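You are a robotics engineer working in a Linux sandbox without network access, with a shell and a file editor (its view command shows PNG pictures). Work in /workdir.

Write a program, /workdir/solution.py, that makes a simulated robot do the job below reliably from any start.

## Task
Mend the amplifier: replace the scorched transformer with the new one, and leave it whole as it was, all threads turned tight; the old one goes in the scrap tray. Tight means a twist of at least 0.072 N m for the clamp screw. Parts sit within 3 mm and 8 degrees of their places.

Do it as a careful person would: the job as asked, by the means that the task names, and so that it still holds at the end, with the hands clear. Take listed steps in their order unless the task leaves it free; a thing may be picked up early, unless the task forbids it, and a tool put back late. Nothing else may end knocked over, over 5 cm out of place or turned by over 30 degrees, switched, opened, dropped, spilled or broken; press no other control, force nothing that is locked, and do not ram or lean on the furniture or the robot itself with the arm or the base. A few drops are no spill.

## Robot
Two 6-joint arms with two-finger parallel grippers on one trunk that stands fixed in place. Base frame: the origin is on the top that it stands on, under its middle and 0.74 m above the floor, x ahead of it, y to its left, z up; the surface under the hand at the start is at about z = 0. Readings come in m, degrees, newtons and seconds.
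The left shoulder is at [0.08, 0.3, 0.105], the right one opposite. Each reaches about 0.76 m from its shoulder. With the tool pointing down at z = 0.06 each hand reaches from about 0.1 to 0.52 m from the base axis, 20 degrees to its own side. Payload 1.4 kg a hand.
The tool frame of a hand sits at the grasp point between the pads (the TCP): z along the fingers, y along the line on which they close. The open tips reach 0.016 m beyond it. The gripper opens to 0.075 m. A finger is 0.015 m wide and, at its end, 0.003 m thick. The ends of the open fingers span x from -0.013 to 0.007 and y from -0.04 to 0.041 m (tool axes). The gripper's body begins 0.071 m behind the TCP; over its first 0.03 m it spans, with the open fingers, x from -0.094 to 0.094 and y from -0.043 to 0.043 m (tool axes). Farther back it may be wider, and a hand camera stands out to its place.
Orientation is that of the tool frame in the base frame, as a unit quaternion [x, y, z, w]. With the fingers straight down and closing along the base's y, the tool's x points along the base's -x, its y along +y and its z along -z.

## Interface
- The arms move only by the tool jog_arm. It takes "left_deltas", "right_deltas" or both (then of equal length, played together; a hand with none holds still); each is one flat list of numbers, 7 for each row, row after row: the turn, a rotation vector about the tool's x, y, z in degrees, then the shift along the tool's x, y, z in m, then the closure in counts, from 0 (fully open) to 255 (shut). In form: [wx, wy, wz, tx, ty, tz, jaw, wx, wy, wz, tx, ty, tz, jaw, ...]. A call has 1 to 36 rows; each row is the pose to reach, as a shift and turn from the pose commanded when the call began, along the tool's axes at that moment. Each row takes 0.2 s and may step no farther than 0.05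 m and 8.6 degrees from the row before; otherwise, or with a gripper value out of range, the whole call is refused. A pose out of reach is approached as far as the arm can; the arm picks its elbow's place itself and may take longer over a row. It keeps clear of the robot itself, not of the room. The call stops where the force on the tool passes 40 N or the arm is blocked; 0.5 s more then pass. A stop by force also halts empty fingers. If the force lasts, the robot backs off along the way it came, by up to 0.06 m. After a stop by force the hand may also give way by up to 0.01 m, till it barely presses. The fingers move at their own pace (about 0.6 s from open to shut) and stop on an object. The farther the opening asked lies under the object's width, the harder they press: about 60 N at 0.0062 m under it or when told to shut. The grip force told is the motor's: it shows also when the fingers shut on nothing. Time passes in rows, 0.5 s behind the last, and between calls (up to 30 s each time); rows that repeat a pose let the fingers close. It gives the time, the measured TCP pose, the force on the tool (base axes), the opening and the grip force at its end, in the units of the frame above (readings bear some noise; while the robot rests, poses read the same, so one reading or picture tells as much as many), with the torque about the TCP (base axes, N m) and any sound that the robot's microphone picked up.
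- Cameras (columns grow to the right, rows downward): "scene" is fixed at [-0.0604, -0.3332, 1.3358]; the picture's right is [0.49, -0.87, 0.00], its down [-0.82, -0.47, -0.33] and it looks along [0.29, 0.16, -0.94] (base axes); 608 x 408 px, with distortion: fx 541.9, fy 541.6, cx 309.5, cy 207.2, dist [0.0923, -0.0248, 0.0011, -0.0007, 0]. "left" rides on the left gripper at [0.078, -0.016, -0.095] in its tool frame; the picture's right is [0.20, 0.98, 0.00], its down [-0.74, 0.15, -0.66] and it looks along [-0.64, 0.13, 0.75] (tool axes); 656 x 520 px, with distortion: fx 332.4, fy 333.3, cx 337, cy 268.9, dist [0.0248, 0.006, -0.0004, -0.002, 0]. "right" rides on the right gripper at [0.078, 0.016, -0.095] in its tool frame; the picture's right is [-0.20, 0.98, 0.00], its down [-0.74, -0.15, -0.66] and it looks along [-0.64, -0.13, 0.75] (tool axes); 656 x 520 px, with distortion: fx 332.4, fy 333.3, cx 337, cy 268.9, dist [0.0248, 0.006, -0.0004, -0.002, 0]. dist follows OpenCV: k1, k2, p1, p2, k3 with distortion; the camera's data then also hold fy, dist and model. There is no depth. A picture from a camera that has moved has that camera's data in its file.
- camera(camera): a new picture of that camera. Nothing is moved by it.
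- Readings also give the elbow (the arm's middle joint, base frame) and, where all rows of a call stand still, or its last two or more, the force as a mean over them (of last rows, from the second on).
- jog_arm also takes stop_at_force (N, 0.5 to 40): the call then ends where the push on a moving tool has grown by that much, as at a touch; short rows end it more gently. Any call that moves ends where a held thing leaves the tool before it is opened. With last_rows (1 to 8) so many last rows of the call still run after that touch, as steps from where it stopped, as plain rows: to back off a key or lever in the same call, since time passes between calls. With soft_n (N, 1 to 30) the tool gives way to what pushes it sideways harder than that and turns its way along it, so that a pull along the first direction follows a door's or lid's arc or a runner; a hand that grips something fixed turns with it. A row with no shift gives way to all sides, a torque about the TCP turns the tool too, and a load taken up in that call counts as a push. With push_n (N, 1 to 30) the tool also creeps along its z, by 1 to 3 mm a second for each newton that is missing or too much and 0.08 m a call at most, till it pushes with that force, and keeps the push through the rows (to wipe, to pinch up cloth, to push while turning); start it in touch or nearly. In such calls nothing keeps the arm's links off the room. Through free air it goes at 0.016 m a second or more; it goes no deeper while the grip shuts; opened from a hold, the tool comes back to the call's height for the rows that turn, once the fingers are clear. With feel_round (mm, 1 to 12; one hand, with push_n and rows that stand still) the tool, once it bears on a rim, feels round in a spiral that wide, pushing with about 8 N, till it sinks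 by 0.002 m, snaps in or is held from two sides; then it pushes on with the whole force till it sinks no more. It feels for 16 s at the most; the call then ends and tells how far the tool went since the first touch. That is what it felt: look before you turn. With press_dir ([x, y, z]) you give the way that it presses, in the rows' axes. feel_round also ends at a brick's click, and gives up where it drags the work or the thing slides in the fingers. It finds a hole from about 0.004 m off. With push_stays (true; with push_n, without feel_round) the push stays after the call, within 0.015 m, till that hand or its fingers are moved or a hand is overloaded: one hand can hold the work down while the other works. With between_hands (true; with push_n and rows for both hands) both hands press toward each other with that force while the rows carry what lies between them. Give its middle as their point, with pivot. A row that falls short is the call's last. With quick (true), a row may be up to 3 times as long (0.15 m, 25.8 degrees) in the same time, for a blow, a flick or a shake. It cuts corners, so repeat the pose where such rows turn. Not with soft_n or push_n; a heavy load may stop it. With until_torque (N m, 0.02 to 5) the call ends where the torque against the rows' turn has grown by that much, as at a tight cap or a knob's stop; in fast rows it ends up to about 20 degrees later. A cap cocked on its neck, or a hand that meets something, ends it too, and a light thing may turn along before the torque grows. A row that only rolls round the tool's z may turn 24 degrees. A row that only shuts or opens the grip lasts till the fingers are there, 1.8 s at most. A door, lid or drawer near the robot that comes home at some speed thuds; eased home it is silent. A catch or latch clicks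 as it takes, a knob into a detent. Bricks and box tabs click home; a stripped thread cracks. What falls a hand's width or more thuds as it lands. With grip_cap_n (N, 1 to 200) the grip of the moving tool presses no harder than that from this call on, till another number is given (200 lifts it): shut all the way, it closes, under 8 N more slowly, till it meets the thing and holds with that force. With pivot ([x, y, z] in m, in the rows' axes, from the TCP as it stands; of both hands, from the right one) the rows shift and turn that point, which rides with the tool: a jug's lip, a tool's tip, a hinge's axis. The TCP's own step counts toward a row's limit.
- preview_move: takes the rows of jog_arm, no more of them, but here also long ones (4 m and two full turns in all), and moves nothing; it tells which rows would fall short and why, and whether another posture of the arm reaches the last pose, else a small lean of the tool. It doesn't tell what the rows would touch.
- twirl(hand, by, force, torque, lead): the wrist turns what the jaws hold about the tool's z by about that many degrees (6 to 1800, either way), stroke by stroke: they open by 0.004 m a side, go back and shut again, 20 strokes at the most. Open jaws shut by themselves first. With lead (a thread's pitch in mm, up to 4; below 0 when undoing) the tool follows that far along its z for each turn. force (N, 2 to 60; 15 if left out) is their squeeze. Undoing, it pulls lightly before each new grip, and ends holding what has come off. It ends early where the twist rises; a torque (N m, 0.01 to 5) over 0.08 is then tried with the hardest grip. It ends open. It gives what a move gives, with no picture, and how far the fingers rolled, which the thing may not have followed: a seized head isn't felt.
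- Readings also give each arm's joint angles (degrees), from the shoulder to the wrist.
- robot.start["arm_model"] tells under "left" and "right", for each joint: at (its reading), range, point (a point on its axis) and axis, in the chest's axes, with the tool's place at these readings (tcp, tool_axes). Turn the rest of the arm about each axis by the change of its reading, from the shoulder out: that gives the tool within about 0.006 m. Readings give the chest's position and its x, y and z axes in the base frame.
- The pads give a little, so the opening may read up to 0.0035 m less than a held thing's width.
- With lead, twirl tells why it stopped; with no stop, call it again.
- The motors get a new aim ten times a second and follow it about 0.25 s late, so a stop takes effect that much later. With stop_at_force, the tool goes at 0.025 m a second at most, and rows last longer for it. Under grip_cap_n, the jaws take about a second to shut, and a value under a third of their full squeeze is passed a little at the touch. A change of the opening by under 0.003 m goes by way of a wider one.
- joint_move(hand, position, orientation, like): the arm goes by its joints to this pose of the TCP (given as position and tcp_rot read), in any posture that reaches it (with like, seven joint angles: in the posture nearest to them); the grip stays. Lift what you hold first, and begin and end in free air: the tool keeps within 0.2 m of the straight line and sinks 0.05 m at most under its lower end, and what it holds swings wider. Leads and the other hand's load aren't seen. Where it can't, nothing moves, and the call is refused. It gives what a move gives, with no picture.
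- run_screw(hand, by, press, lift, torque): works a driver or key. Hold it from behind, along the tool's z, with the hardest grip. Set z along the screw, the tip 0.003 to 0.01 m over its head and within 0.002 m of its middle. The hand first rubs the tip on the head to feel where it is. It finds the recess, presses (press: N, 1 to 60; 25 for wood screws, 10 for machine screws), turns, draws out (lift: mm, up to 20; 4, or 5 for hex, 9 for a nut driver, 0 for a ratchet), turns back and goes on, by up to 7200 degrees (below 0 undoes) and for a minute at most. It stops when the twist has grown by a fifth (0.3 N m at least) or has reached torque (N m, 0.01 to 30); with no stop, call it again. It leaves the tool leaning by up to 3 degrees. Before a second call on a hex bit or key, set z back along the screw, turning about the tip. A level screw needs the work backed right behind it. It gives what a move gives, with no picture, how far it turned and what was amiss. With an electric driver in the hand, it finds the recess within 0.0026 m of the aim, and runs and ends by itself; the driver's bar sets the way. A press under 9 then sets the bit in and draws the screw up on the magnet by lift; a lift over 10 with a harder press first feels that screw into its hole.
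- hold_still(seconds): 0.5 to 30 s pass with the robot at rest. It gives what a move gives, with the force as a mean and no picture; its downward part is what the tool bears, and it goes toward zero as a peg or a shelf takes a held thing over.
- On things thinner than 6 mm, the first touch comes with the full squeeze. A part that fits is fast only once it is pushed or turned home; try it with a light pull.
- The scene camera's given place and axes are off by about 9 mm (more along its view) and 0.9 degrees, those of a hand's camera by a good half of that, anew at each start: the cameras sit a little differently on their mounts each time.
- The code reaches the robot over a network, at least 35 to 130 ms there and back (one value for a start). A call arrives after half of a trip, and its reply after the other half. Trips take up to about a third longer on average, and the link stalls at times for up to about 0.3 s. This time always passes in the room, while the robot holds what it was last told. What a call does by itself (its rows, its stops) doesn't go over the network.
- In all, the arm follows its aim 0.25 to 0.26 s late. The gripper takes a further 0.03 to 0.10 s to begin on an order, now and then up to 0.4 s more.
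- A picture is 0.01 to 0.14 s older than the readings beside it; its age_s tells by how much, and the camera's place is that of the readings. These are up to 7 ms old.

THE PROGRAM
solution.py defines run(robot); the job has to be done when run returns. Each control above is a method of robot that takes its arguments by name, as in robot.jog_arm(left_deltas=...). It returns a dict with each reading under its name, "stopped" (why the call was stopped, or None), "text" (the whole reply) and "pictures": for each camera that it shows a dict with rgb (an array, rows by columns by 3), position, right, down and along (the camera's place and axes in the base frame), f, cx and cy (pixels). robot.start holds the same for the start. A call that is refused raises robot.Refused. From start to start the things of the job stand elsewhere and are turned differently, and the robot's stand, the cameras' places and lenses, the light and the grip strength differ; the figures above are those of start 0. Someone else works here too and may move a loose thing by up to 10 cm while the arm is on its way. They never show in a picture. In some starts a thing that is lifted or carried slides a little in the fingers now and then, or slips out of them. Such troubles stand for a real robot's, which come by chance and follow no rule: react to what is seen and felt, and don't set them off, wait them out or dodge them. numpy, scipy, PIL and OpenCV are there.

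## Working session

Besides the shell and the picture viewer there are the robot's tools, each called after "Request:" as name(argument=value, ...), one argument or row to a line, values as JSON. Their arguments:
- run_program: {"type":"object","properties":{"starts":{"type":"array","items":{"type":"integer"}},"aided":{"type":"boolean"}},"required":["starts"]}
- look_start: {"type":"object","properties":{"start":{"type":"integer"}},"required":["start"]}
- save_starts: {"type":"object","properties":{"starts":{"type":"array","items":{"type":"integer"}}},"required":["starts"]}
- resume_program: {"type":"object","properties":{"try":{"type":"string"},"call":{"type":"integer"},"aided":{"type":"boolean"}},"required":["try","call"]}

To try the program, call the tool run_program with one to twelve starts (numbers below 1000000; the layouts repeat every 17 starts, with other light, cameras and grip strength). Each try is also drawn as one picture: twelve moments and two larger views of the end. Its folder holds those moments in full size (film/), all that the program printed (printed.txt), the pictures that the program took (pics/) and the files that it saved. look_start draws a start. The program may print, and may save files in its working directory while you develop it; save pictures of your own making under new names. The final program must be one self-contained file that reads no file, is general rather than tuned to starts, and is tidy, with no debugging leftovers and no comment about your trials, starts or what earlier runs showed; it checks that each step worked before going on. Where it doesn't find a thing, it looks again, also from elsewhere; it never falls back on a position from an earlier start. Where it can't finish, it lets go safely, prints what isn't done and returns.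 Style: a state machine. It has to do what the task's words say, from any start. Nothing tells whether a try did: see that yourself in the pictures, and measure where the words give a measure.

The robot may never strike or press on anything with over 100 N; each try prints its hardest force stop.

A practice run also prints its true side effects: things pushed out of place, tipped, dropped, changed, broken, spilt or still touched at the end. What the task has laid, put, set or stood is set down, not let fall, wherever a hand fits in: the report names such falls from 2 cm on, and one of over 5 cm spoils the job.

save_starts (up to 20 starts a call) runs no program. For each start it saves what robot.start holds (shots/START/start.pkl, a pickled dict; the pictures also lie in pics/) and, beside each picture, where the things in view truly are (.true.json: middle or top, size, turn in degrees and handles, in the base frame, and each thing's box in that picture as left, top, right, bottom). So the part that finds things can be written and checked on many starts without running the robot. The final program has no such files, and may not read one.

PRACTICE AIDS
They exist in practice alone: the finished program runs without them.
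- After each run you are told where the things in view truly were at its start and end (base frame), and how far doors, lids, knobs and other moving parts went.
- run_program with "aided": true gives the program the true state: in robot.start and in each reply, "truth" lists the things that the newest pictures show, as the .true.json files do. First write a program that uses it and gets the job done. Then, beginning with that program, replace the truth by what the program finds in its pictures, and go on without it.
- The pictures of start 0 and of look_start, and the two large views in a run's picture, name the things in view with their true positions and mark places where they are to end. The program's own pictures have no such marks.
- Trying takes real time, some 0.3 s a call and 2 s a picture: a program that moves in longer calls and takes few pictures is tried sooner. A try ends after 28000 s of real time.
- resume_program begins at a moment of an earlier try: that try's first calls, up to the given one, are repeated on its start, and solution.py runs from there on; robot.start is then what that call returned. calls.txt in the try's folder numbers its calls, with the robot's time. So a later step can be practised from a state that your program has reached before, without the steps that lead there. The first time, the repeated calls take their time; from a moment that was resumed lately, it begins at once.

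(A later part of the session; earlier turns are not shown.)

```bash
cd /workdir && wc -l core.py shapes.py things.py arm.py job.py devlib.py exp.py && ls runs | tail -20 && cat job.py
```

```text
  304 core.py
  136 shapes.py
  183 things.py
  203 arm.py
  455 job.py
   81 devlib.py
    1 exp.py
 1363 total
021_start1
022_start9
023_start17
023_start19
023_start20
023_start21
023_start25
023_start31
024_start22
024_start23
024_start24
024_start25
024_start27
024_start28
024_start29
024_start30
024_start32
024_start33
024_start34
024_start35


# --------------------------------------------------------------------------- the job

CLEAR_HEIGHT = 0.085
GENTLE = 15
PARKED_DISC = level([-0.062, -0.042, DISC_ON_DECK])
HEAD_WIDTH = 7.6 * MM
HEAD_OPENING = 18 * MM
LEAD = 0.8 * MM
STROKES_TO_UNDO = 11
SPARE_STROKES = 3
TIGHT = 0.072
MOST_VISITS = 7

# Where to look from: the hand's distance and bearing from the shoulder, and how far it is turned aside.
LOOKOUTS = [(distance, bearing * DEG, turn * DEG) for turn in (0, 70, -70)
            for distance, bearing in ((0.21, 15), (0.35, 56), (0.26, -25), (0.21, 55), (0.33, 15), (0.35, -20))]


class State(Enum):
    SURVEY = "find the parts"
    LOOSEN = "undo the clamp screw"
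    LIFT_DISC = "lift the clamp disc off"
    PARK_DISC = "lay the clamp disc aside"
    LIFT_OLD = "lift the scorched transformer out"
    SCRAP_OLD = "lay the scorched transformer in the scrap tray"
    LIFT_NEW = "pick up the new transformer"
    SEAT_NEW = "plug the new transformer in"
    RETAKE_DISC = "pick the clamp disc up again"
    SEAT_DISC = "put the clamp disc back"
    TIGHTEN = "turn the clamp screw tight"
    DONE = "done"


class Job:
    """The state machine. Each state is a method that checks its own result and names the next state.

    A state that runs into trouble is entered anew, after a search for whatever went missing.
    """

    def __init__(self, robot):
        self.robot, self.arm = robot, Arm(robot, "right")
        self.amplifier, self.tray, self.disc = Amplifier(), Tray(), Disc()
        self.old, self.new = Transformer("scorched transformer", True), Transformer("new transformer", False)
        self.part, self.in_hand, self.taken_from = None, None, None
        self.tip = TIP
        self.strokes_in = STROKES_TO_UNDO

    def run(self, state=State.SURVEY):
        visits = dict.fromkeys(State, 0)
        while state is not State.DONE and visits[state] < MOST_VISITS:
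            visits[state] += 1
            try:
                self.recover()
                state = getattr(self, state.name.lower())()
            except (Trouble, self.robot.Refused) as trouble:
                print(f"While trying to {state.value}: {trouble}.")
        self.withdraw()
        left = list(State)[list(State).index(state):-1]
        print("Not done: " + "; ".join(step.value for step in left) + "." if left else "The amplifier is mended.")

    def recover(self):
        if self.part and not self.held:
            self.part.place, self.part.lost, self.part = self.arm.pose @ self.in_hand, True, None
        for thing in (self.amplifier, self.tray, self.new, self.old, self.disc):
            if thing.lost and thing.place:
                self.find(thing)

    # ---- states

    def survey(self):
        self.clear_left_hand()
        if not self.arm.find_mount([Picture(self.robot.start["pictures"]["right"])]):
            self.arm.swing(self.lookout(*LOOKOUTS[0]))
            if not self.arm.find_mount([self.arm.take_picture()]):
                raise Trouble("the fingers don't show in the hand's camera")
        self.find(self.amplifier, self.tray, self.new)
        for height, turn in ((0.13, -30), (0.12, 35), (0.10, 0)):
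            self.disc.place, self.old.place = self.disc_seat(), self.ring_seat()
            self.arm.swing(self.over_post(height, turn * DEG))
            self.see(self.amplifier)
        self.see(self.disc)
        self.touch_disc()
        return State.LOOSEN

    def loosen(self):
        self.come_over_screw()
        self.undo_screw()
        return State.LIFT_DISC

    def lift_disc(self):
        if self.held is not self.disc:
            if self.strokes_in and self.disc.sits_at(self.disc_seat()):
                return State.LOOSEN
            self.take(self.disc, self.amplifier.place @ PARKED_DISC)
            self.strokes_in = SPARE_STROKES
            self.arm.move(self.arm.pose.raised(14 * MM), pace=3 * MM, stop_at_force=GENTLE)
            self.look()
            if np.linalg.norm(self.disc.place.p - self.disc_seat().p) < 6 * MM:
                self.arm.move(self.hand_for(self.disc_seat()))
                self.let_go()
                raise Trouble("the screw still holds the disc")
        self.strokes_in = 0
        return State.PARK_DISC

    def park_disc(self):
        if self.held is not self.disc:
            return State.LIFT_DISC
        self.set_down(lambda: self.amplifier.place @ PARKED_DISC)
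        return State.LIFT_OLD

    def lift_old(self):
        if self.held is not self.old:
            self.find(self.tray)
            if self.in_tray(self.old.place):
                return State.LIFT_NEW
            self.take(self.old, lean=21)
        self.arm.move(self.arm.pose.raised(0.035), pace=5 * MM)
        return State.SCRAP_OLD

    def scrap_old(self):
        if self.held is not self.old:
            return State.LIFT_OLD
        spot = self.choose_tray_spot()
        self.set_down(lambda: self.tray.place @ spot, self.tray)
        return State.LIFT_NEW if self.in_tray(self.old.place) else State.LIFT_OLD

    def lift_new(self):
        if self.held is not self.new:
            self.find(self.new)
            if self.new.sits_at(self.ring_seat()):
                return State.RETAKE_DISC
            if self.choose_grasp(self.new, self.ring_seat()) is None:
                self.turn_round(self.new)
            self.take(self.new, self.ring_seat())
        self.arm.move(self.arm.pose.raised(0.035), pace=5 * MM)
        return State.SEAT_NEW

    def seat_new(self):
        if self.held is not self.new:
            return State.LIFT_NEW
        self.insert(self.ring_seat, (32 * MM, 12 * MM))
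        return State.RETAKE_DISC

    def retake_disc(self):
        if self.held is not self.disc:
            if self.disc.sits_at(self.disc_seat()):
                return State.TIGHTEN
            self.take(self.disc, self.disc_seat())
        self.arm.move(self.arm.pose.raised(0.02), pace=5 * MM)
        return State.SEAT_DISC

    def seat_disc(self):
        if self.held is not self.disc:
            return State.RETAKE_DISC
        self.insert(self.disc_seat, (17 * MM, 9 * MM))
        return State.TIGHTEN

    def tighten(self):
        """Turn until the twist stops two strokes running; a short plain one then takes up the spring-back."""
        self.come_over_screw()
        stops = 0
        while stops < 2 and self.strokes_in < 2 * STROKES_TO_UNDO:
            if self.stroke(-180 * DEG, 52, until_torque=1.5 * TIGHT):
                stops += 1
            else:
                stops, self.strokes_in = 0, self.strokes_in + 1
        if stops < 2 or self.strokes_in < STROKES_TO_UNDO - 4:
            print("The screw's thread has not caught right.")
            self.undo_screw()
            self.take(self.disc, self.disc_seat())
            return State.RETAKE_DISC
        self.stroke(-50 * DEG, 52)
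        self.arm.move(self.arm.pose.raised(0.02))
        self.see(self.amplifier, self.disc)
        if not self.disc.sits_at(self.disc_seat()):
            raise Trouble("the disc doesn't sit right")
        return State.DONE

    # ---- places

    def ring_seat(self):
        return self.amplifier.place.raised(DECK)

    def disc_seat(self):
        return self.amplifier.place.raised(DISC_TOP)

    def over_post(self, height, turn=0.0):
        post = self.amplifier.place.p
        return hand_down(post + height * UP, self.arm.kinematics.bearing(post) + turn)

    def lookout(self, distance, bearing, turn=0.0):
        shoulder = self.arm.kinematics.points[0] * [1, 1, 0]
        return hand_down(shoulder + rot(bearing * UP) @ [distance, 0, 0.15], bearing + turn)

    def in_tray(self, place):
        points = (self.tray.place.inv @ place)(self.old.hull)
        return (np.abs(points[:, :2]) < TRAY[1, :2] * MM).all() and points[:, 2].min() < TRAY_FLOOR + 12 * MM

    # ---- looking

    @property
    def held(self):
        return self.part if self.arm.held_width else None

    def look(self, *wanted):
        """Take a picture and bring the beliefs up to date. Gives those wanted things that it doesn't show."""
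        picture = self.arm.take_picture()
        if self.held:
            fit = self.held.track(picture, self.arm.pose @ self.in_hand, sure_share=0.65)
            self.in_hand = self.arm.pose.inv @ fit.pose if fit else self.in_hand
            picture.hide((self.arm.mount.inv @ self.in_hand)(self.held.hull))
        self.arm.hide_fingers(picture)
        parts = [part for part in (self.disc, self.old, self.new) if part.place and part is not self.held]
        for thing in dict.fromkeys([self.amplifier, *wanted]):
            view = picture.without([part.place(part.hull) for part in parts if thing not in parts and not part.lost])
            fit = thing.place and thing.track(view, thing.place)
            if thing in wanted:
                fit = fit or thing.search(view)
                thing.lost = fit is None
            if fit and thing is self.amplifier:
                self.arm.learn(picture, fit)
                thing.place, picture.camera = self.arm.gauge, self.arm.pose @ self.arm.mount
            elif fit:
                thing.believe(fit.pose, picture.camera.p)
        if self.held:
            self.held.place = self.arm.pose @ self.in_hand
        return [thing for thing in wanted if thing.lost]

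    def see(self, *things):
        """Look at things that should be in view and should not have moved."""
        before = [thing.place for thing in things]
        for thing in self.look(*things):
            raise Trouble(f"the {thing.name} is not to be seen")
        for thing, place in zip(things, before):
            if np.linalg.norm(thing.place.p - place.p) > 0.025:
                raise Trouble(f"the {thing.name} has moved")

    def find(self, *things):
        """Look for things from over their believed places, and then from all over the bench."""
        lookouts = []
        for place in [thing.place for thing in things if thing.place]:
            distance = np.linalg.norm((place.p - self.arm.kinematics.points[0])[:2])
            lookouts.append((np.clip(distance - 0.05, 0.18, 0.4), self.arm.kinematics.bearing(place.p)))
        for lookout in lookouts + LOOKOUTS:
            self.travel(self.lookout(*lookout))
            things = self.look(*things)
            if not things:
                return
        raise Trouble(f"the {things[0].name} is nowhere to be seen")

    # ---- planning

    def comfort(self, hand):
        """1 where the hand has ample room at this pose, within its joints' ranges and from the amplifier."""
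        fingers = np.array(finger_corners(FULL_OPENING))
        edges = np.linspace(fingers[:, 1:], fingers[:, :-1], 6).reshape(-1, 3)
        points = (self.amplifier.place.inv @ hand)(np.vstack([edges, CAMERA_BODY]))
        gap = min(np.maximum(low - points, points - high).max(1).min() for low, high in AMPLIFIER_BOXES)
        return min(1, gap / (5 * MM), self.arm.room(hand) / (10 * DEG), self.arm.room(hand.raised(0.035)) / (5 * DEG))

    def choose_grasp(self, part, goal=None, lean=0):
        """The grasp that best suits both the part's place and its goal; None if none will do.

        Off the amplifier, the hand had better not jut out beyond the part, where something may stand upright.
        """
        choices = []
        for grasp, awkwardness in part.grasps(lean):
            comfort = min(self.comfort(place @ grasp) for place in (part.place, goal or part.place))
            if part.place.p[2] < DECK - 4 * MM:
                jut = (((part.place @ grasp)(HAND_BODY) - part.place.p) @ [1, 0, -0.5]).max()
                awkwardness += 12 * max(jut - 0.05, 0)
            if comfort > 0.2:
                choices.append((comfort - awkwardness, grasp))
        return max(choices, key=lambda choice: choice[0])[1] if choices else None

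    def choose_tray_spot(self):
        """How the held transformer is to touch down, in the tray's frame: tilted only if the reach asks it."""
        tips = self.in_hand.inv(np.vstack([finger[1:5] for finger in finger_corners(FULL_OPENING)]))
        bearing = self.arm.kinematics.bearing(self.tray.place.p) - self.tray.place.yaw
        choices = []
        for tilt in np.arange(0, 13, 3) * DEG:
            for turn in np.arange(-45, 46, 15) * DEG:
                turned = rot((bearing + turn) * UP) @ rot([0, -tilt, 0]) @ rot(-heading_of(self.in_hand.inv) * UP)
                points = np.vstack([self.old.hull, tips]) @ turned.T
                for x, y in np.mgrid[-36:37:12, -60:61:12].reshape(2, -1).T * MM:
                    margin = (TRAY[1, :2] * MM - np.abs(points[:, :2] + [x, y])).min()
                    if margin > 10 * MM:
                        spot = Pose([x, y, TRAY_FLOOR - points[:, 2].min()], turned)
                        comfort = self.comfort(self.hand_for(self.tray.place @ spot))
                        if comfort > 0.3:
                            choices.append((comfort + 30 * min(margin, 0.025) - tilt - 0.1 * abs(turn), spot))
            if max([worth for worth, _ in choices], default=0) > 1.2:
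                break
        if not choices:
            raise Trouble("the tray is out of reach")
        return max(choices, key=lambda choice: choice[0])[1]

    # ---- moving

    def hand_for(self, place):
        """The hand's pose that has the held part at this place."""
        return place @ self.in_hand.inv

    def travel(self, goal):
        """Go, high enough to clear everything, to over this pose."""
        here = self.arm.pose
        lowest = (here @ self.in_hand)(self.held.hull)[:, 2].min() if self.held else here.p[2] - TIP
        height = here.p[2] + CLEAR_HEIGHT - lowest
        if lowest < CLEAR_HEIGHT - 5 * MM:
            self.arm.move(self.arm.within_reach(here.raised(CLEAR_HEIGHT - lowest)))
        self.arm.swing(goal.raised(max(0, height - goal.p[2])))

    def settle(self, goal, tolerance, *watched):
        """Bring the hand to a pose that is worked out anew from each picture, more leniently with each try."""
        for leniency in (1, 1.2, 1.5, 1.8, 2.1, 2.5):
            self.arm.move(goal(), pace=8 * MM, rests=1, stop_at_force=GENTLE)
            self.see(*watched)
            miss = goal().minus(self.arm.pose) / leniency
            if (np.abs(miss[:3]) < tolerance).all() and np.linalg.norm(miss[3:]) < 2.5 * DEG:
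                return
        raise Trouble("the hand doesn't get where it should")

    def take(self, part, goal=None, lean=0):
        grasp = self.choose_grasp(part, goal, lean)
        if grasp is None:
            part.lost = True
            raise Trouble(f"there is no way to take the {part.name}")
        self.travel(part.place @ grasp)
        self.arm.open(min(FULL_OPENING, part.width + 16 * MM))
        self.see(part)
        if self.comfort(part.place @ grasp) <= 0:
            raise Trouble(f"the {part.name} has moved")
        self.settle(lambda: part.place.raised(part.depth + 10 * MM) @ grasp, 3 * MM, part)
        self.settle(lambda: part.place @ grasp, 2 * MM, part)
        self.part, self.in_hand, self.taken_from = part, self.arm.pose.inv @ part.place, part.place
        if not self.arm.shut(part.squeeze, part.width):
            self.let_go()
            raise Trouble(f"the fingers missed the {part.name}")
        self.look()

    def let_go(self):
        part, self.part = self.part, None
        self.arm.open(min(FULL_OPENING, part.width + 12 * MM))
        self.arm.move(self.arm.within_reach(self.arm.pose.raised(part.depth + 15 * MM)), pace=0.01)

    def set_down(self, place, *watched):
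        part = self.held
        self.travel(self.hand_for(place()))
        self.see(*watched)
        self.settle(lambda: self.hand_for(place().raised(0.033 if watched else 0.02)), 4 * MM, *watched)
        self.settle(lambda: self.hand_for(place().raised(-1.5 * MM)), (3 * MM, 3 * MM, 6 * MM))
        self.let_go()
        self.see(part)

    def turn_round(self, part):
        """Set a transformer down again, turned so that one grasp suits both it and its seat."""
        for turn in (60, -60, 100, -100):
            turned = level(part.place.p, part.place.yaw + turn * DEG)
            if self.choose_grasp(part, turned):
                self.take(part, turned)
                self.set_down(lambda: turned)
                return

    def insert(self, seat, heights):
        """Lower the held part onto the post, lined up anew at each of these heights, and press it home."""
        part = self.held
        self.travel(self.hand_for(seat()))
        self.see(self.amplifier)
        for height in heights:
            self.settle(lambda: self.hand_for(seat().raised(height)), (0.7 * MM, 0.7 * MM, 2 * MM), self.amplifier)
        self.arm.move(self.hand_for(seat().raised(-2 * MM)), pace=2 * MM, rests=2, stop_at_force=GENTLE)
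        self.see(self.amplifier)
        if not part.sits_at(seat()):
            self.arm.feel_round(4 * MM, 12)
            self.see(self.amplifier)
        if not part.sits_at(seat()):
            self.arm.move(self.hand_for(seat().raised(heights[0])), pace=5 * MM)
            raise Trouble(f"the {part.name} doesn't go in")
        self.let_go()
        self.see(self.amplifier, part)
        if not part.sits_at(seat()):
            raise Trouble(f"the {part.name} doesn't sit right")

    def clear_left_hand(self):
        """Draw the idle hand back and aside, away from the tray."""
        turn = Rotation.from_quat(self.robot.start["left_tcp_rot"]).as_matrix()
        shift = turn.T @ [-0.06, 0.12, 0.02]
        self.robot.jog_arm(left_deltas=[float(v) for k in range(1, 7) for v in (0, 0, 0, *shift * k / 6, 0)])

    def withdraw(self):
        """Put back whatever is still held, and take the hand away."""
        try:
            if self.held:
                self.set_down(lambda: self.taken_from)
        except (Trouble, self.robot.Refused):
            if self.held:
                self.let_go()
        self.arm.open(min(FULL_OPENING, self.arm.opening + 10 * MM))
        self.travel(self.lookout(0.25, 0))

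    # ---- the screw

    def at_screw(self, gap, turn=0.0):
        """The hand's pose with its tips this far over the disc."""
        return self.over_post(DISC_TOP + self.tip + gap, turn)

    def touch_disc(self):
        """Rest the tips on the disc, to learn how far they reach."""
        self.arm.open(0.03)
        self.settle(lambda: self.at_screw(8 * MM), 1 * MM, self.amplifier)
        self.arm.move(self.at_screw(-4 * MM), pace=2 * MM, rests=2, stop_at_force=GENTLE)
        self.see(self.amplifier)
        reach = self.arm.pose.p[2] - DISC_TOP
        self.arm.move(self.at_screw(10 * MM))
        if abs(reach - TIP) > 3 * MM:
            raise Trouble("the disc is not at the height at which it was seen")
        self.tip = reach

    def come_over_screw(self):
        if np.linalg.norm(self.at_screw(0).minus(self.arm.pose)[:2]) > 0.01:
            self.travel(self.at_screw(0))
            self.see(self.amplifier)
        self.arm.open(HEAD_OPENING)
        self.settle(lambda: self.at_screw(12 * MM), 2 * MM, self.amplifier)

    def undo_screw(self):
        """The first strokes need a hard grip; the rest are made with a light one."""
        for stroke in range(self.strokes_in):
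            self.stroke(180 * DEG, 52 if stroke < 2 else 20)
            self.strokes_in -= 1
        self.arm.move(self.arm.pose.raised(0.02))

    def stroke(self, angle, squeeze, **options):
        """Take the screw's head and turn it by this angle about the vertical. Tells whether it resisted."""
        gap, start = 0.8 * MM, -angle / 2
        now = wrap(heading_of(self.arm.pose) - heading_of(self.at_screw(0)))
        height = max(3 * MM, self.arm.pose.p[2] - self.at_screw(0).p[2])
        self.arm.follow([self.at_screw(height, turn) for turn in np.linspace(now, start, 10)], quick=True)
        self.see(self.amplifier)
        self.settle(lambda: self.at_screw(gap, start), (1.5 * MM, 1.5 * MM, 0.6 * MM), self.amplifier)
        if not self.arm.shut(squeeze, HEAD_WIDTH):
            self.arm.open(HEAD_OPENING)
            raise Trouble("the fingers missed the screw's head")
        turns = np.linspace(0, angle, round(abs(angle) / (7.5 * DEG)) + 1)[1:]
        stopped = self.arm.follow([self.at_screw(gap + LEAD * turn / (2 * np.pi), start + turn) for turn in turns],
                                  **options)
        resisted = stopped and self.arm.opening > HEAD_WIDTH - 2 * MM
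        self.arm.open(HEAD_OPENING)
        return resisted


def run(robot):
    Job(robot).run()
```

```bash
cd /workdir && cat core.py
```

```text
"""Replace the amplifier's scorched transformer, with the right arm and its hand camera.

The fingers undo the clamp screw, lay the clamp disc aside with the screw still in it, swap the
transformers, put the disc back and turn the screw tight. Everything is found by laying its outline
on the edges in a picture; the amplifier also serves as the gauge for the arm's own errors.
"""

from copy import copy
from enum import Enum
from functools import partial

import cv2
import numpy as np
from scipy.spatial.transform import Rotation

MM = 1e-3
DEG = np.pi / 180
UP = np.array([0.0, 0.0, 1.0])


# --------------------------------------------------------------------------- geometry

def rot(vector):
    return cv2.Rodrigues(np.asarray(vector, float))[0]


def rotvec(matrix):
    return Rotation.from_matrix(matrix).as_rotvec()


def unit(vector):
    return vector / (np.linalg.norm(vector, axis=-1, keepdims=True) + 1e-12)


def wrap(angle):
    return (angle + np.pi) % (2 * np.pi) - np.pi


class Pose:
    """A rigid placement: position p and rotation matrix R."""

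    def __init__(self, p=(0, 0, 0), R=np.eye(3)):
        self.p, self.R = np.array(p, float), np.array(R, float)

    def __matmul__(self, other):
        return Pose(self.p + self.R @ other.p, self.R @ other.R)

    def __call__(self, points):
        return np.asarray(points, float) @ self.R.T + self.p

    @property
    def inv(self):
        return Pose(-self.R.T @ self.p, self.R.T)

    @property
    def yaw(self):
        return np.arctan2(self.R[1, 0] - self.R[0, 1], self.R[0, 0] + self.R[1, 1])

    @property
    def tilt(self):
        return np.arccos(np.clip(self.R[2, 2], -1, 1))

    def nudged(self, step):
        """Shifted by step[:3] and turned about its own origin by step[3:], in the outer axes."""
        return Pose(self.p + step[:3], rot(step[3:]) @ self.R)

    def raised(self, height):
        return Pose(self.p + height * UP, self.R)

    def minus(self, other):
        """The step that nudges `other` onto this pose."""
        return np.r_[self.p - other.p, rotvec(self.R @ other.R.T)]


def level(position, yaw=0.0):
    return Pose(position, rot(yaw * UP))


def hand_down(position, heading, lean=0.0):
    """Fingers down and the camera looking toward `heading`; `lean` swings the fingers that way."""
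    return Pose(position, rot(heading * UP) @ rot([0, -lean, 0]) @ np.diag([-1.0, 1.0, -1.0]))


def heading_of(hand):
    return np.arctan2(-hand.R[0, 1], hand.R[1, 1])


class Kinematics:
    """The six turning joints of an arm, from the robot's own description of them."""

    def __init__(self, start, hand):
        model = start["arm_model"][hand]
        chest = Pose(start["chest position"], np.array(start["chest axes"]).T)
        self.joints = [i for i, (low, high) in enumerate(model["range"]) if high > low]
        self.zero = np.radians(model["at"])[self.joints]
        self.limits = np.radians(model["range"])[self.joints]
        self.points = chest(model["point"])[self.joints]
        self.axes = unit(np.array(model["axis"])[self.joints] @ chest.R.T)
        self.tool = chest @ Pose(model["tcp"], Rotation.from_matrix(np.array(model["tool_axes"]).T).as_matrix())

    def forward(self, q, jacobian=False):
        link, axes, points = Pose(), [], []
        for axis, point, angle in zip(self.axes, self.points, q - self.zero):
            axes.append(link.R @ axis)
            points.append(link(point))
            turn = rot(axis * angle)
            link = link @ Pose(point - turn @ point, turn)
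        tool = link @ self.tool
        if jacobian:
            return tool, np.hstack([np.cross(axes, tool.p - np.array(points)), axes]).T
        return tool

    def bearing(self, point):
        return np.arctan2(*(np.asarray(point)[:2] - self.points[0, :2])[::-1])

    def nearest(self, goal, q):
        """Joint angles near `q` that bring the tool as close to a pose as it gets, and what is left over."""
        for _ in range(30):
            tool, J = self.forward(q, True)
            error = goal.minus(tool)
            if np.abs(error).max() < 1e-5:
                break
            step = np.linalg.solve(J.T @ J + (1e-5 + 0.1 * error @ error) * np.eye(6), J.T @ error)
            q = q + step * min(1, 0.5 / np.abs(step).max())
        return q, np.abs(error).max()

    def inverse(self, goal):
        """Joint angles for a pose, in the elbow-up posture; None if there are none."""
        q, bearing = self.zero.copy(), self.bearing(goal.p)
        q[0] += bearing * self.axes[0, 2]
        q[5] += wrap(heading_of(goal) - bearing) * self.axes[5, 2]
        q, left_over = self.nearest(goal, q)
        return q if left_over < 1e-4 else None

    def room(self, q):
        """How far the nearest joint is from its stop; below zero where the pose is out of reach."""
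        return -np.pi if q is None else min((q - self.limits[:, 0]).min(), (self.limits[:, 1] - q).min())


# --------------------------------------------------------------------------- edge fitting

class Picture:
    """A camera picture with its lens."""

    def __init__(self, data):
        self.rgb = np.asarray(data["rgb"])
        self.smooth = cv2.GaussianBlur(self.rgb.astype(np.float32), (0, 0), 0.8)
        self.size = np.array(self.rgb.shape[1::-1])
        self.focus = np.array([data["f"], data.get("fy", data["f"])], float)
        self.centre = np.array([data["cx"], data["cy"]], float)
        self.dist = np.array(data.get("dist", np.zeros(5)), float)
        axes = np.array([data["right"], data["down"], data["along"]]).T
        self.camera = Pose(data["position"], Rotation.from_matrix(axes).as_matrix())
        self.hidden = np.zeros(self.rgb.shape[:2], np.uint8)

    def project(self, points):
        """Pixels of points given in the camera's frame."""
        depth = np.maximum(points[..., 2], 0.005)
        x, y = np.clip(points[..., 0] / depth, -2, 2), np.clip(points[..., 1] / depth, -2, 2)
        k1, k2, p1, p2, k3 = self.dist
        r2 = np.minimum(x * x + y * y, 2)
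        gain = 1 + r2 * (k1 + r2 * (k2 + r2 * k3))
        bent = [x * gain + 2 * p1 * x * y + p2 * (r2 + 2 * x * x), y * gain + p1 * (r2 + 2 * y * y) + 2 * p2 * x * y]
        return np.stack(bent, -1) * self.focus + self.centre

    def rays(self, pixels):
        """Directions, in the camera's frame, in which these pixels look."""
        K = np.array([[self.focus[0], 0, self.centre[0]], [0, self.focus[1], self.centre[1]], [0, 0, 1]])
        flat = cv2.undistortPoints(np.array(pixels, float).reshape(-1, 1, 2), K, self.dist).reshape(-1, 2)
        return unit(np.c_[flat, np.ones(len(flat))])

    def sample(self, pixels, image=None):
        image, pixels = self.smooth if image is None else image, pixels.astype(np.float32)
        return cv2.remap(image, pixels[..., 0], pixels[..., 1], cv2.INTER_LINEAR, borderMode=cv2.BORDER_REPLICATE)

    def shows(self, pixels):
        """Which pixels lie inside the picture and are not hidden."""
        column, row = np.moveaxis(np.clip(np.rint(pixels), 0, self.size - 1).astype(int), -1, 0)
        return ((pixels > 3) & (pixels < self.size - 4)).all(-1) & (self.hidden[row, column] == 0)

    def hide(self, points, margin=7):
        """Leave out of all fits what the convex hull of these points (camera's frame) covers."""
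        hull = cv2.convexHull(np.rint(self.project(points)).astype(np.int32))
        cv2.fillConvexPoly(self.hidden, hull, 1)
        cv2.polylines(self.hidden, [hull], True, 1, margin)

    def without(self, hulls):
        """A copy in which these hulls (base frame) are hidden too."""
        other = copy(self)
        other.hidden = self.hidden.copy()
        for points in map(self.camera.inv, hulls):
            if points[:, 2].min() > 0.02:
                other.hide(points)
        return other


def edge_cue(change, other_change=(0, 0, 0), by_colour=False):
    """What marks an edge: either of two changes of log colour, from its inside to its outside.

    With `by_colour` the edge is located along the first change alone, so that shadows don't shift it.
    """
    return np.r_[change, other_change, by_colour]


class Outline:
    """Points along the edges that a thing shows to an eye, in the thing's own frame.

    Each row holds a point, the edge's direction, the outward direction and the edge's cue.
    """

    def __init__(self, eye):
        self.eye = eye
        self.rows = np.zeros((0, 16))

    def add(self, points, tangents, outward, cue, rounding=0.0):
        points, tangents, outward = np.broadcast_arrays(points, tangents, outward)
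        cue = np.tile(cue, (len(points), 1))
        across = unit(np.cross(tangents, points - self.eye))
        across *= np.sign((across * outward).sum(1))[:, None]
        self.rows = np.vstack([self.rows, np.hstack([points + rounding * across, tangents, across, cue])])

    def line(self, a, b, outward, cue, count, rounding=0.0):
        a, b = np.array(a, float), np.array(b, float)
        share = (np.arange(count)[:, None] + 0.5) / count
        self.add(a + share * (b - a), unit(b - a), outward, cue, rounding)

    def circle(self, centre, radius, cue, count, rounding=0.0, keep=None):
        angle = np.arange(count) * 2 * np.pi / count
        spokes = np.c_[np.cos(angle), np.sin(angle), np.zeros(count)]
        if keep is not None:
            spokes = spokes[keep(spokes)]
        self.add(centre + radius * spokes, np.cross(UP, spokes), spokes, cue, rounding)

    def scaled(self, factor):
        self.rows[:, :3] *= factor
        return self


def find_edges(picture, rows, pose, reach):
    """Search across each outline point for its edge. Gives pixels, normals and which were found."""
    points = pose(rows[:, :3])
    pixels = picture.project(points)
    along = unit(picture.project(points + 1e-4 * rows[:, 3:6] @ pose.R.T) - pixels)
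    normals = along[:, ::-1] * [-1, 1]
    normals *= np.sign(((picture.project(points + 1e-4 * rows[:, 6:9] @ pose.R.T) - pixels) * normals).sum(1))[:, None]
    steps = np.arange(-reach - 3, reach + 4.0)
    path = pixels[:, None] + steps[:, None] * normals[:, None]
    profile = sum(picture.sample(path + k * along[:, None]) for k in (-1.5, 0, 1.5)) / 3
    change, cues = profile[:, 2:] - profile[:, :-2], rows[:, 9:15].reshape(-1, 2, 3)
    slope = np.where(rows[:, 15:] > 0, 2 * np.abs((change * unit(cues[:, :1])).sum(2)),
                     np.linalg.norm(change, axis=2))
    before, here, after = slope[:, 1:-3], slope[:, 2:-2], slope[:, 3:-1]
    logs = np.log(profile + 10)
    match = ((logs[:, 6:] - logs[:, :-6]) @ cues.swapaxes(1, 2)).max(2)
    usable = (here >= before) & (here >= after) & (here > 6) & (match > 0.5) & picture.shows(path[:, 3:-3])
    score = usable * np.sqrt(np.abs(here)) * np.minimum(match, 2) * np.exp(-0.5 * (steps[3:-3] / reach) ** 2)
    best = np.arange(len(rows)), score.argmax(1)
    bend = np.minimum(before[best] - 2 * here[best] + after[best], -1e-6)
    offset = steps[3:-3][best[1]] + np.clip(0.5 * (before[best] - after[best]) / bend, -1, 1)
    seen = (points[:, 2] > 0.02) & picture.shows(pixels)
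    return pixels + offset[:, None] * normals, normals, seen & (score[best] > 0), seen


class Fit:
    """The pose of a thing that best lays its outline on the edges in one or more pictures.

    `views` pairs each picture with its camera's pose in the frame that the thing's pose is wanted in.
    `spread` holds how far (three shifts, three turns) the guess may be off.
    """

    def __init__(self, views, shape, guess, spread, reaches=(12, 8, 5, 3, 3), start=None):
        pose, prior = start or guess, np.diag(1 / np.square(spread))
        for reach in reaches:
            matches, self.shown = [], 0
            for picture, camera in views:
                rows = shape(pose.inv(camera.p)).rows
                hits, normals, found, seen = find_edges(picture, rows, camera.inv @ pose, reach)
                matches.append((picture, camera.inv, rows[found, :3], hits[found], normals[found]))
                self.shown += seen.sum()
            for sweep in range(5):
                misses, J = self._misses(matches, pose)
                weights = 1 / (1 + (misses / max(0.6, 0.4 * reach * 0.7 ** sweep)) ** 2) ** 2
                self.information = J.T @ (J * weights[:, None])
                pull = J.T @ (weights * misses) + prior @ pose.minus(guess)
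                pose = pose.nudged(-np.linalg.solve(self.information + prior, pull))
        self.pose = pose
        self.hits = int((np.abs(misses) < 1.2).sum())
        self.share = self.hits / max(self.shown, 1)

    @staticmethod
    def _misses(matches, pose):
        misses, J = [], []
        for picture, to_camera, points, hits, normals in matches:
            arms = points @ pose.R.T
            shifted = to_camera(arms + pose.p + 1e-6 * np.vstack([np.zeros(3), np.eye(3)])[:, None])
            miss = ((picture.project(shifted) - hits) * normals).sum(2)
            gradient = (miss[1:] - miss[0]).T * 1e6
            misses.append(miss[0])
            J.append(np.hstack([gradient, np.cross(arms, gradient)]))
        return np.concatenate(misses), np.vstack(J)


def spread(shift, turn):
    return np.r_[np.full(3, shift), np.full(3, turn)]
```

```bash
cd /workdir && cat shapes.py things.py
```

```text
# --------------------------------------------------------------------------- what things look like

TO_BRIGHTER = edge_cue((2.2, 2.2, 2.2))
TO_BLUE = edge_cue((-3.3, 0, 3.3))
FROM_BRASS = edge_cue((-10, 10, 0), (1.5, -1.5, 0), by_colour=True)
BOARD_TO_BRASS = edge_cue((5, -5, 0))
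FROM_PALE = edge_cue((0, 0, -3.3), (0, 4, -4))
FROM_RED = edge_cue((-5, 5, 0), by_colour=True)
FROM_PLUG = edge_cue((3, 3, 0), (-3, 7.6, -4))
FROM_SCORCHED = edge_cue((3, 3, 0), (4, -4, 0))

# A finger's silhouette in the hand camera: from the far edge round the tip to the back.
# Tool axes, with y counted outward from the gripping face.
FINGER_CORNERS = MM * np.array([
    [[-43.68, 2.08, -27.22], [-5.83, -0.26, 14.29], [5.5, 0.17, 15.56],
     [6.6, 2.67, 15.64], [6.37, 7.63, -11.23], [6.43, 18.51, -37.44]],
    [[-44.06, 1.39, -26.9], [-9.03, -0.7, 11.86], [4.72, -0.34, 16.66],
     [6.15, 2.22, 16.18], [6.27, 7.12, -11.57], [6.15, 18.12, -37.65]]])
FINGER_ROOT = MM * np.array([[-72, 0, -52], [-72, 32, -52], [8, 26, -52], [8, 0, -52]])
PALM = MM * np.array([[x, y, z] for x in (-90, 8) for y in (-70, 70) for z in (-62, -100)])
HAND_BODY = MM * np.array([[x, y, -71] for x in (-94, 94) for y in (-43, 43)] + [[-72, -69, -52], [-72, 69, -52]])
CAMERA_BODY = MM * np.array([[x, y, -72] for x in range(55, 106, 10) for y in range(-10, 41, 10)])
TIP = 17.1 * MM

# The amplifier's frame: origin on the bench under the post, x toward the socket, y toward the wall.
DECK = 22 * MM
DISC_TOP = 60 * MM
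DISC_ON_DECK = 36 * MM
AMPLIFIER_BOXES = MM * np.array([[[-95, -77, 0], [165, 93, 22]], [[-95, 85, 0], [165, 96, 62]],
                                 [[90, -25, 0], [150, 66, 60]]])

# A transformer's frame: origin in the middle of its underside, x toward its plug.
PLUG = np.array([[26, -9.7, 13.3], [46.6, 9.7, 21.0]])

# The tray's frame: origin on the bench under its middle.
TRAY = np.array([[-75.0, -100.0, 0.0], [75.0, 100.0, 30.0]])
TRAY_FLOOR = 4 * MM


def finger_corners(opening, corners=FINGER_CORNERS):
    return [finger * [1, side, 1] + [0, side * opening / 2, 0] for finger, side in zip(corners, (-1, 1))]


def finger_outline(eye, opening):
    outline = Outline(eye)
    for corners in finger_corners(opening):
        for a, b, count in zip(corners, corners[1:], (24, 6, 2, 14, 20)):
            across = np.cross(b - a, a - eye)
            outward = across * np.sign(across @ (a - corners.mean(0)))
            outline.line(a + 0.1 * (b - a), b - 0.1 * (b - a), outward, TO_BRIGHTER, count)
    return outline


def amplifier_outline(eye):
    """The edges of the deck, the wall, the circuit board, the socket and the capacitors' tops."""
    outline = Outline(eye / MM)
    x, y = outline.eye[:2]
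    if x > -90:
        outline.line([-93.1, -72, 20.7], [-93.1, 86, 20.7], [-1, 0, 1], FROM_BRASS, 40, 1.76)
    if x < 160:
        outline.line([163.1, -72, 20.7], [163.1, 86, 20.7], [1, 0, 1], FROM_BRASS, 40, 1.76)
    if y > -72:
        outline.line([-90, -75.2, 20.7], [160, -75.2, 20.7], [0, -1, 1], FROM_BRASS, 60, 1.76)
    if y < 80:
        outline.line([-90, 91.4, 61.6], [160, 91.4, 61.6], [0, 1, 1], FROM_BRASS, 60, 1.54)
        outline.line([-93.5, 91.4, 28], [-93.5, 91.4, 58], [-1, 0, 0], FROM_BRASS, 8, 1.54)
        outline.line([163.5, 91.4, 28], [163.5, 91.4, 58], [1, 0, 0], FROM_BRASS, 8, 1.54)
    for a, b, outward, count in (([70, -60], [70, 76], [-1, 0], 40), ([155, -60], [155, 76], [1, 0], 40),
                                 ([72, -62], [153, -62], [0, -1], 26), ([72, 78], [153, 78], [0, 1], 26)):
        height = 22.8 if (outline.eye[:2] - a) @ outward > 0 else 26.1
        outline.line([*a, height], [*b, height], [*outward, 0], BOARD_TO_BRASS, count)
    for a, b, outward in (([29.9, -9], [29.9, 9], [-1, 0]), ([52.2, -9], [52.2, 9], [1, 0]),
                          ([32, -11.1], [50, -11.1], [0, -1]), ([32, 11.1], [50, 11.1], [0, 1])):
        outline.line([*a, 34.1], [*b, 34.1], [*outward, 0], FROM_PALE, 12)
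    for centre, radius, count in (([103, 53, 58.8], 9.4, 20), ([135, 53, 58.8], 9.4, 20),
                                  ([137, 8, 40.6], 4.6, 12), ([137, -12, 40.6], 4.6, 12)):
        outline.circle(centre, radius, TO_BLUE, count)
    return outline.scaled(MM)


def box_edges(low, high):
    """Each edge of a box: its ends and the normals of the two faces that meet there."""
    for along in range(3):
        for signs in ((-1, -1), (-1, 1), (1, -1), (1, 1)):
            normals = np.delete(np.eye(3), along, 0) * np.array(signs)[:, None]
            middle = (low + high) / 2 + normals.sum(0) * (high - low) / 2
            half = np.eye(3)[along] * (high - low) / 2
            yield middle - half, middle + half, normals


def tray_outline(eye):
    outline = Outline(eye / MM)
    for a, b, normals in box_edges(*TRAY):
        if a[2] == b[2] and np.prod(normals @ (outline.eye - a)) < 0:
            outline.line(a + 0.06 * (b - a), b - 0.06 * (b - a), normals.sum(0), FROM_RED, 36)
    return outline.scaled(MM)


def transformer_outline(eye, scorched):
    outline = Outline(eye / MM)
    eye, cue, radius = outline.eye, FROM_SCORCHED if scorched else FROM_RED, 29.2
    toward_eye = unit(eye * [1, 1, 0])
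    for height, rounding, side in ((23.2, 6.8, 1), (5, 5, -1)):
        outline.circle([0, 0, height], radius - rounding, cue, 72, rounding,
                       lambda spokes: side * (radius - spokes @ eye) * (eye[2] - height) > 0)
    for side in (-1, 1):
        spoke = rot(UP * side * np.arccos(min(1, radius / np.hypot(*eye[:2])))) @ toward_eye
        outline.line(radius * spoke + 5 * UP, radius * spoke + 23 * UP, spoke, cue, 6)
    if not scorched:
        outline.circle([0, 0, 29], 12.8, TO_BRIGHTER, 30, keep=lambda spokes: spokes @ toward_eye > -0.1)
    ring_rows = len(outline.rows)
    for a, b, normals in box_edges(*PLUG):
        grazing = 0.3 * (normals[:, 2] == 0) * (a[2] == b[2])
        if np.prod(normals @ unit(eye - (a + b) / 2) - grazing) < 0:
            outline.line(a, b, normals.sum(0), FROM_PLUG, int(np.linalg.norm(b - a) / 1.7), 1.2)
    points = outline.rows[:, None, :3]
    sight = points + unit(eye - points) * np.arange(0, 70, 1.5)[:, None]
    in_plug = ((sight > PLUG[0] - 3) & (sight < PLUG[1] + 3)).all(2)
    in_ring = np.hypot(np.maximum(np.hypot(sight[..., 0], sight[..., 1]) - 22, 0),
                       np.maximum(np.abs(sight[..., 2] - 14) - 9, 0)) < 8.5
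    outline.rows = outline.rows[~np.vstack([in_plug[:ring_rows], in_ring[ring_rows:]]).any(1)]
    return outline.scaled(MM)


def disc_outline(eye):
    """The clamp disc, whose frame has its origin in the middle of its top."""
    outline = Outline(eye / MM)
    outline.circle([0, 0, 0], 23.75, FROM_PALE, 64)
    return outline.scaled(MM)


def cylinder(radius, low, high):
    angles = np.arange(16) * np.pi / 8
    return MM * np.array([[radius * np.cos(a), radius * np.sin(a), z] for a in angles for z in (low, high)])


# --------------------------------------------------------------------------- finding things

# Colours, as lower and upper bounds on log(red / green), log(blue / green) and log(green).
BRASS = (-0.08, -1.5, 3.8), (0.28, -0.4, 9)
BOARD_GREEN = (-1.5, -1.5, 0), (-0.3, -0.33, 9)
BLUE = (-2.0, 0.15, 0), (-0.15, 2.0, 9)
ORANGE = (0.42, -2.5, 0), (1.3, -0.55, 9)
RED = (0.3, -0.55, 0), (2.5, 0.25, 9)
BLACK = (-0.1, -0.45, 0), (0.7, 0.3, 4.45)
GREY = (-0.09, -0.22, 0), (0.24, 0.15, 9)
STEEL = (-0.1, -0.3, 4.5), (0.25, 0.15, 9)

CELL = 4 * MM
BENCH = np.stack(np.meshgrid(np.arange(0.04, 0.62, CELL), np.arange(-0.78, 0.4, CELL), [0.0]), -1)[:, :, 0]


def likeness(picture, colour, points):
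    """How much of a colour, from 0 to 1, the picture shows at each point of a grid in space."""
    points = picture.camera.inv(points)
    pixels = picture.project(points)
    red, green, blue = np.moveaxis(np.log(picture.sample(pixels) + 5), -1, 0)
    values = np.dstack([red - green, blue - green, green])
    amount = np.clip(0.5 + np.minimum(values - colour[0], colour[1] - values).min(2) / 0.15, 0, 1)
    return amount * picture.shows(pixels) * (points[..., 2] > 0.02)


class Patch:
    """A level patch of one colour on a thing: a rectangle with rounded corners, in millimetres."""

    def __init__(self, colour, centre, half_sides=(0, 0), rounding=0):
        self.colour, self.centre, self.half_sides, self.rounding = colour, np.array(centre), half_sides, rounding

    def kernel(self, yaw):
        """Weights that reward the colour on the patch and punish it in a band around."""
        reach = int((np.hypot(*(np.abs(self.centre[:2]) + self.half_sides)) + self.rounding + 16) * MM / CELL)
        steps = np.arange(-reach, reach + 1) * CELL / MM
        points = np.dstack(np.meshgrid(steps, steps)) @ rot(yaw * UP)[:2, :2] - self.centre[:2]
        distance = np.linalg.norm(np.maximum(np.abs(points) - self.half_sides, 0), axis=2) - self.rounding
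        inside, band = distance <= 0, (distance > 3) & (distance < 16)
        return inside / inside.sum() - band / band.sum()


class Thing:
    """Something on the bench. `place` is where it was last seen; it is `lost` until it is seen again."""

    SPREAD = FEWEST_HITS = LEAST_SHARE = None
    SURE_SHARE = 0.85
    REFIT_GAIN = 1.25
    SYMMETRY = 360 * DEG

    def __init__(self, name, outline, patches, rest_height=0.0):
        self.name, self.outline, self.patches, self.rest_height = name, outline, patches, rest_height
        self.place, self.lost = None, False

    def believe(self, pose, eye):
        """Take this pose for its place, in whichever of its like turns is nearest to the former belief."""
        turns = round(wrap(self.place.yaw - pose.yaw) / self.SYMMETRY) if self.place else 0
        self.place = pose @ level((0, 0, 0), turns * self.SYMMETRY)

    def fit(self, picture, guess, reaches=(8, 5, 3, 3), start=None):
        return Fit([(picture, picture.camera)], self.outline, guess, self.SPREAD, reaches, start)

    def refit(self, picture, guess):
        """Fit it from a rough guess."""
        return self.fit(picture, guess, (30, 20, 12, 8, 5, 3, 3))

    def fits_around(self, picture, guess):
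        return [self.refit(picture, guess)]

    def is_good(self, fit, fewest_hits):
        return fit.hits >= fewest_hits and fit.share >= self.LEAST_SHARE and fit.pose.p[2] > -0.02

    def track(self, picture, guess, sure_share=None):
        """Fit it near where it should be. A poor fit is made again, more widely."""
        fit = self.fit(picture, guess)
        if fit.share < (sure_share or self.SURE_SHARE):
            other = self.refit(picture, guess)
            if other.hits > self.REFIT_GAIN * fit.hits:
                fit = other
        return fit if self.is_good(fit, 0.7 * self.FEWEST_HITS) else None

    def search(self, picture):
        """Fit it anywhere on the bench, trying the places where its colours show."""
        views = [likeness(picture, patch.colour, BENCH + (self.rest_height + patch.centre[2] * MM) * UP)
                 for patch in self.patches]
        yaws = np.arange(0, 360, 8) * DEG
        scores = np.array([np.mean([cv2.filter2D(view, -1, patch.kernel(yaw), borderType=cv2.BORDER_CONSTANT)
                                    for view, patch in zip(views, self.patches)], 0) for yaw in yaws])
        fits = []
        for _ in range(3):
            best, row, column = np.unravel_index(scores.argmax(), scores.shape)
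            if scores[best, row, column] < 0.1:
                break
            fits += self.fits_around(picture, level(BENCH[row, column] + self.rest_height * UP, yaws[best]))
            scores[:, np.linalg.norm(BENCH - BENCH[row, column], axis=2) < 0.04] = 0
        return max([fit for fit in fits if self.is_good(fit, self.FEWEST_HITS)], key=lambda fit: fit.hits, default=None)


class Part(Thing):
    """A thing that the hand takes."""

    width = squeeze = grasp_height = top = headings = best_heading = hull = tolerance = None

    @property
    def depth(self):
        """How far the fingertips reach down past its top."""
        return self.top - self.grasp_height + TIP

    def sits_at(self, seat):
        return np.linalg.norm(self.place(self.hull) - seat(self.hull), axis=1).max() < self.tolerance

    def grasps(self, best_lean):
        """Poses of the hand in the part's frame, each with how awkward it is."""
        return [(hand_down(self.grasp_height * UP, heading * DEG, lean * DEG),
                 0.1 * abs(wrap((heading - self.best_heading) * DEG)) + 0.01 * abs(lean - best_lean))
                for heading in self.headings for lean in (0, 7, 14, 21)]


class Transformer(Part):
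    SPREAD = np.r_[np.full(3, 0.01), 6 * DEG, 6 * DEG, 15 * DEG]
    FEWEST_HITS, LEAST_SHARE, SURE_SHARE, REFIT_GAIN = 50, 0.62, 1, 1.02
    width, squeeze, grasp_height, top, tolerance = 57.6 * MM, 40, 24 * MM, 30 * MM, 3.5 * MM
    headings, best_heading = [*range(135, 226, 15), *range(-30, 31, 10)], 165
    hull = np.vstack([cylinder(29, 0, 30), MM * np.array([[47, y, z] for y in (-10, 10) for z in (5, 22)])])

    def __init__(self, name, scorched):
        patches = [Patch(BLACK if scorched else ORANGE, (0, 0, 20), rounding=29), Patch(GREY, (39, 0, 18), (7, 9))]
        super().__init__(name, partial(transformer_outline, scorched=scorched), patches, 9 * MM)

    def refit(self, picture, guess):
        """The ring is fitted first; then the plug is tried wherever something grey stands out from it."""
        ring = self.fit(picture, guess, (30, 20, 12, 8, 5)).pose
        turns = [ring @ level((0, 0, 0), turn * DEG) for turn in range(0, 360, 2)]
        top = MM * np.mgrid[34:47:3, -8:9:2, 21:22].reshape(3, -1).T
        beside = MM * np.mgrid[34:47:3, -14:15:28, 21:22].reshape(3, -1).T
        score = (likeness(picture, GREY, np.array([turn(top) for turn in turns])).mean(1)
                 - 0.5 * likeness(picture, GREY, np.array([turn(beside) for turn in turns])).mean(1))
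        tries = [self.fit(picture, turns[best], (3, 3)) for best in np.argsort(-score)[:18]]
        return self.fit(picture, max(tries, key=lambda fit: fit.hits).pose, (4, 3, 3))


class Disc(Part):
    SPREAD = spread(0.01, 2 * DEG)
    FEWEST_HITS, LEAST_SHARE, SYMMETRY = 32, 0.5, 1 * DEG
    width, squeeze, grasp_height, top, tolerance = 47 * MM, 25, TIP - 7 * MM, 8 * MM, 4.5 * MM
    headings, best_heading = range(0, 360, 15), 135
    hull = cylinder(24, -14, 4)

    def __init__(self):
        super().__init__("clamp disc", disc_outline, [Patch(STEEL, (0, 0, 0), rounding=23)], 30 * MM)

    def believe(self, pose, eye):
        """Against the bright deck its rim looks too small, so there it is taken to be at the deck's height."""
        if abs(pose.p[2] - DISC_ON_DECK) < 6 * MM and pose.tilt < 6 * DEG:
            pose = level(eye + (pose.p - eye) * (DISC_ON_DECK - eye[2]) / (pose.p[2] - eye[2]), pose.yaw)
        super().believe(pose, eye)


class Amplifier(Thing):
    SPREAD = spread(0.02, 3 * DEG)
    FEWEST_HITS, LEAST_SHARE = 64, 0.6

    def __init__(self):
        super().__init__("amplifier", amplifier_outline, [
            Patch(BRASS, (35, 8, 22), (130, 85)), Patch(BOARD_GREEN, (112, 8, 25), (42, 70)),
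            Patch(BLUE, (119, 53, 55), (16, 0), 10)])


class Tray(Thing):
    SPREAD = np.r_[0.03, 0.03, 0.003, 1.5 * DEG, 1.5 * DEG, 10 * DEG]
    FEWEST_HITS, LEAST_SHARE, SYMMETRY = 50, 0.75, 180 * DEG

    def __init__(self):
        super().__init__("scrap tray", tray_outline, [Patch(RED, (0, 0, 18), TRAY[1, :2])])

    def fits_around(self, picture, guess):
        """With part of it out of view, its long and short sides are easily mixed up."""
        tray = self.refit(picture, guess)
        offset = (TRAY[1, 1] - TRAY[1, 0]) * MM
        others = [tray.pose @ level((x, y, 0), 90 * DEG) for x in (-offset, offset) for y in (-offset, offset)]
        return [tray] + [self.refit(picture, level(other.p * [1, 1, 0], other.yaw)) for other in others]
```

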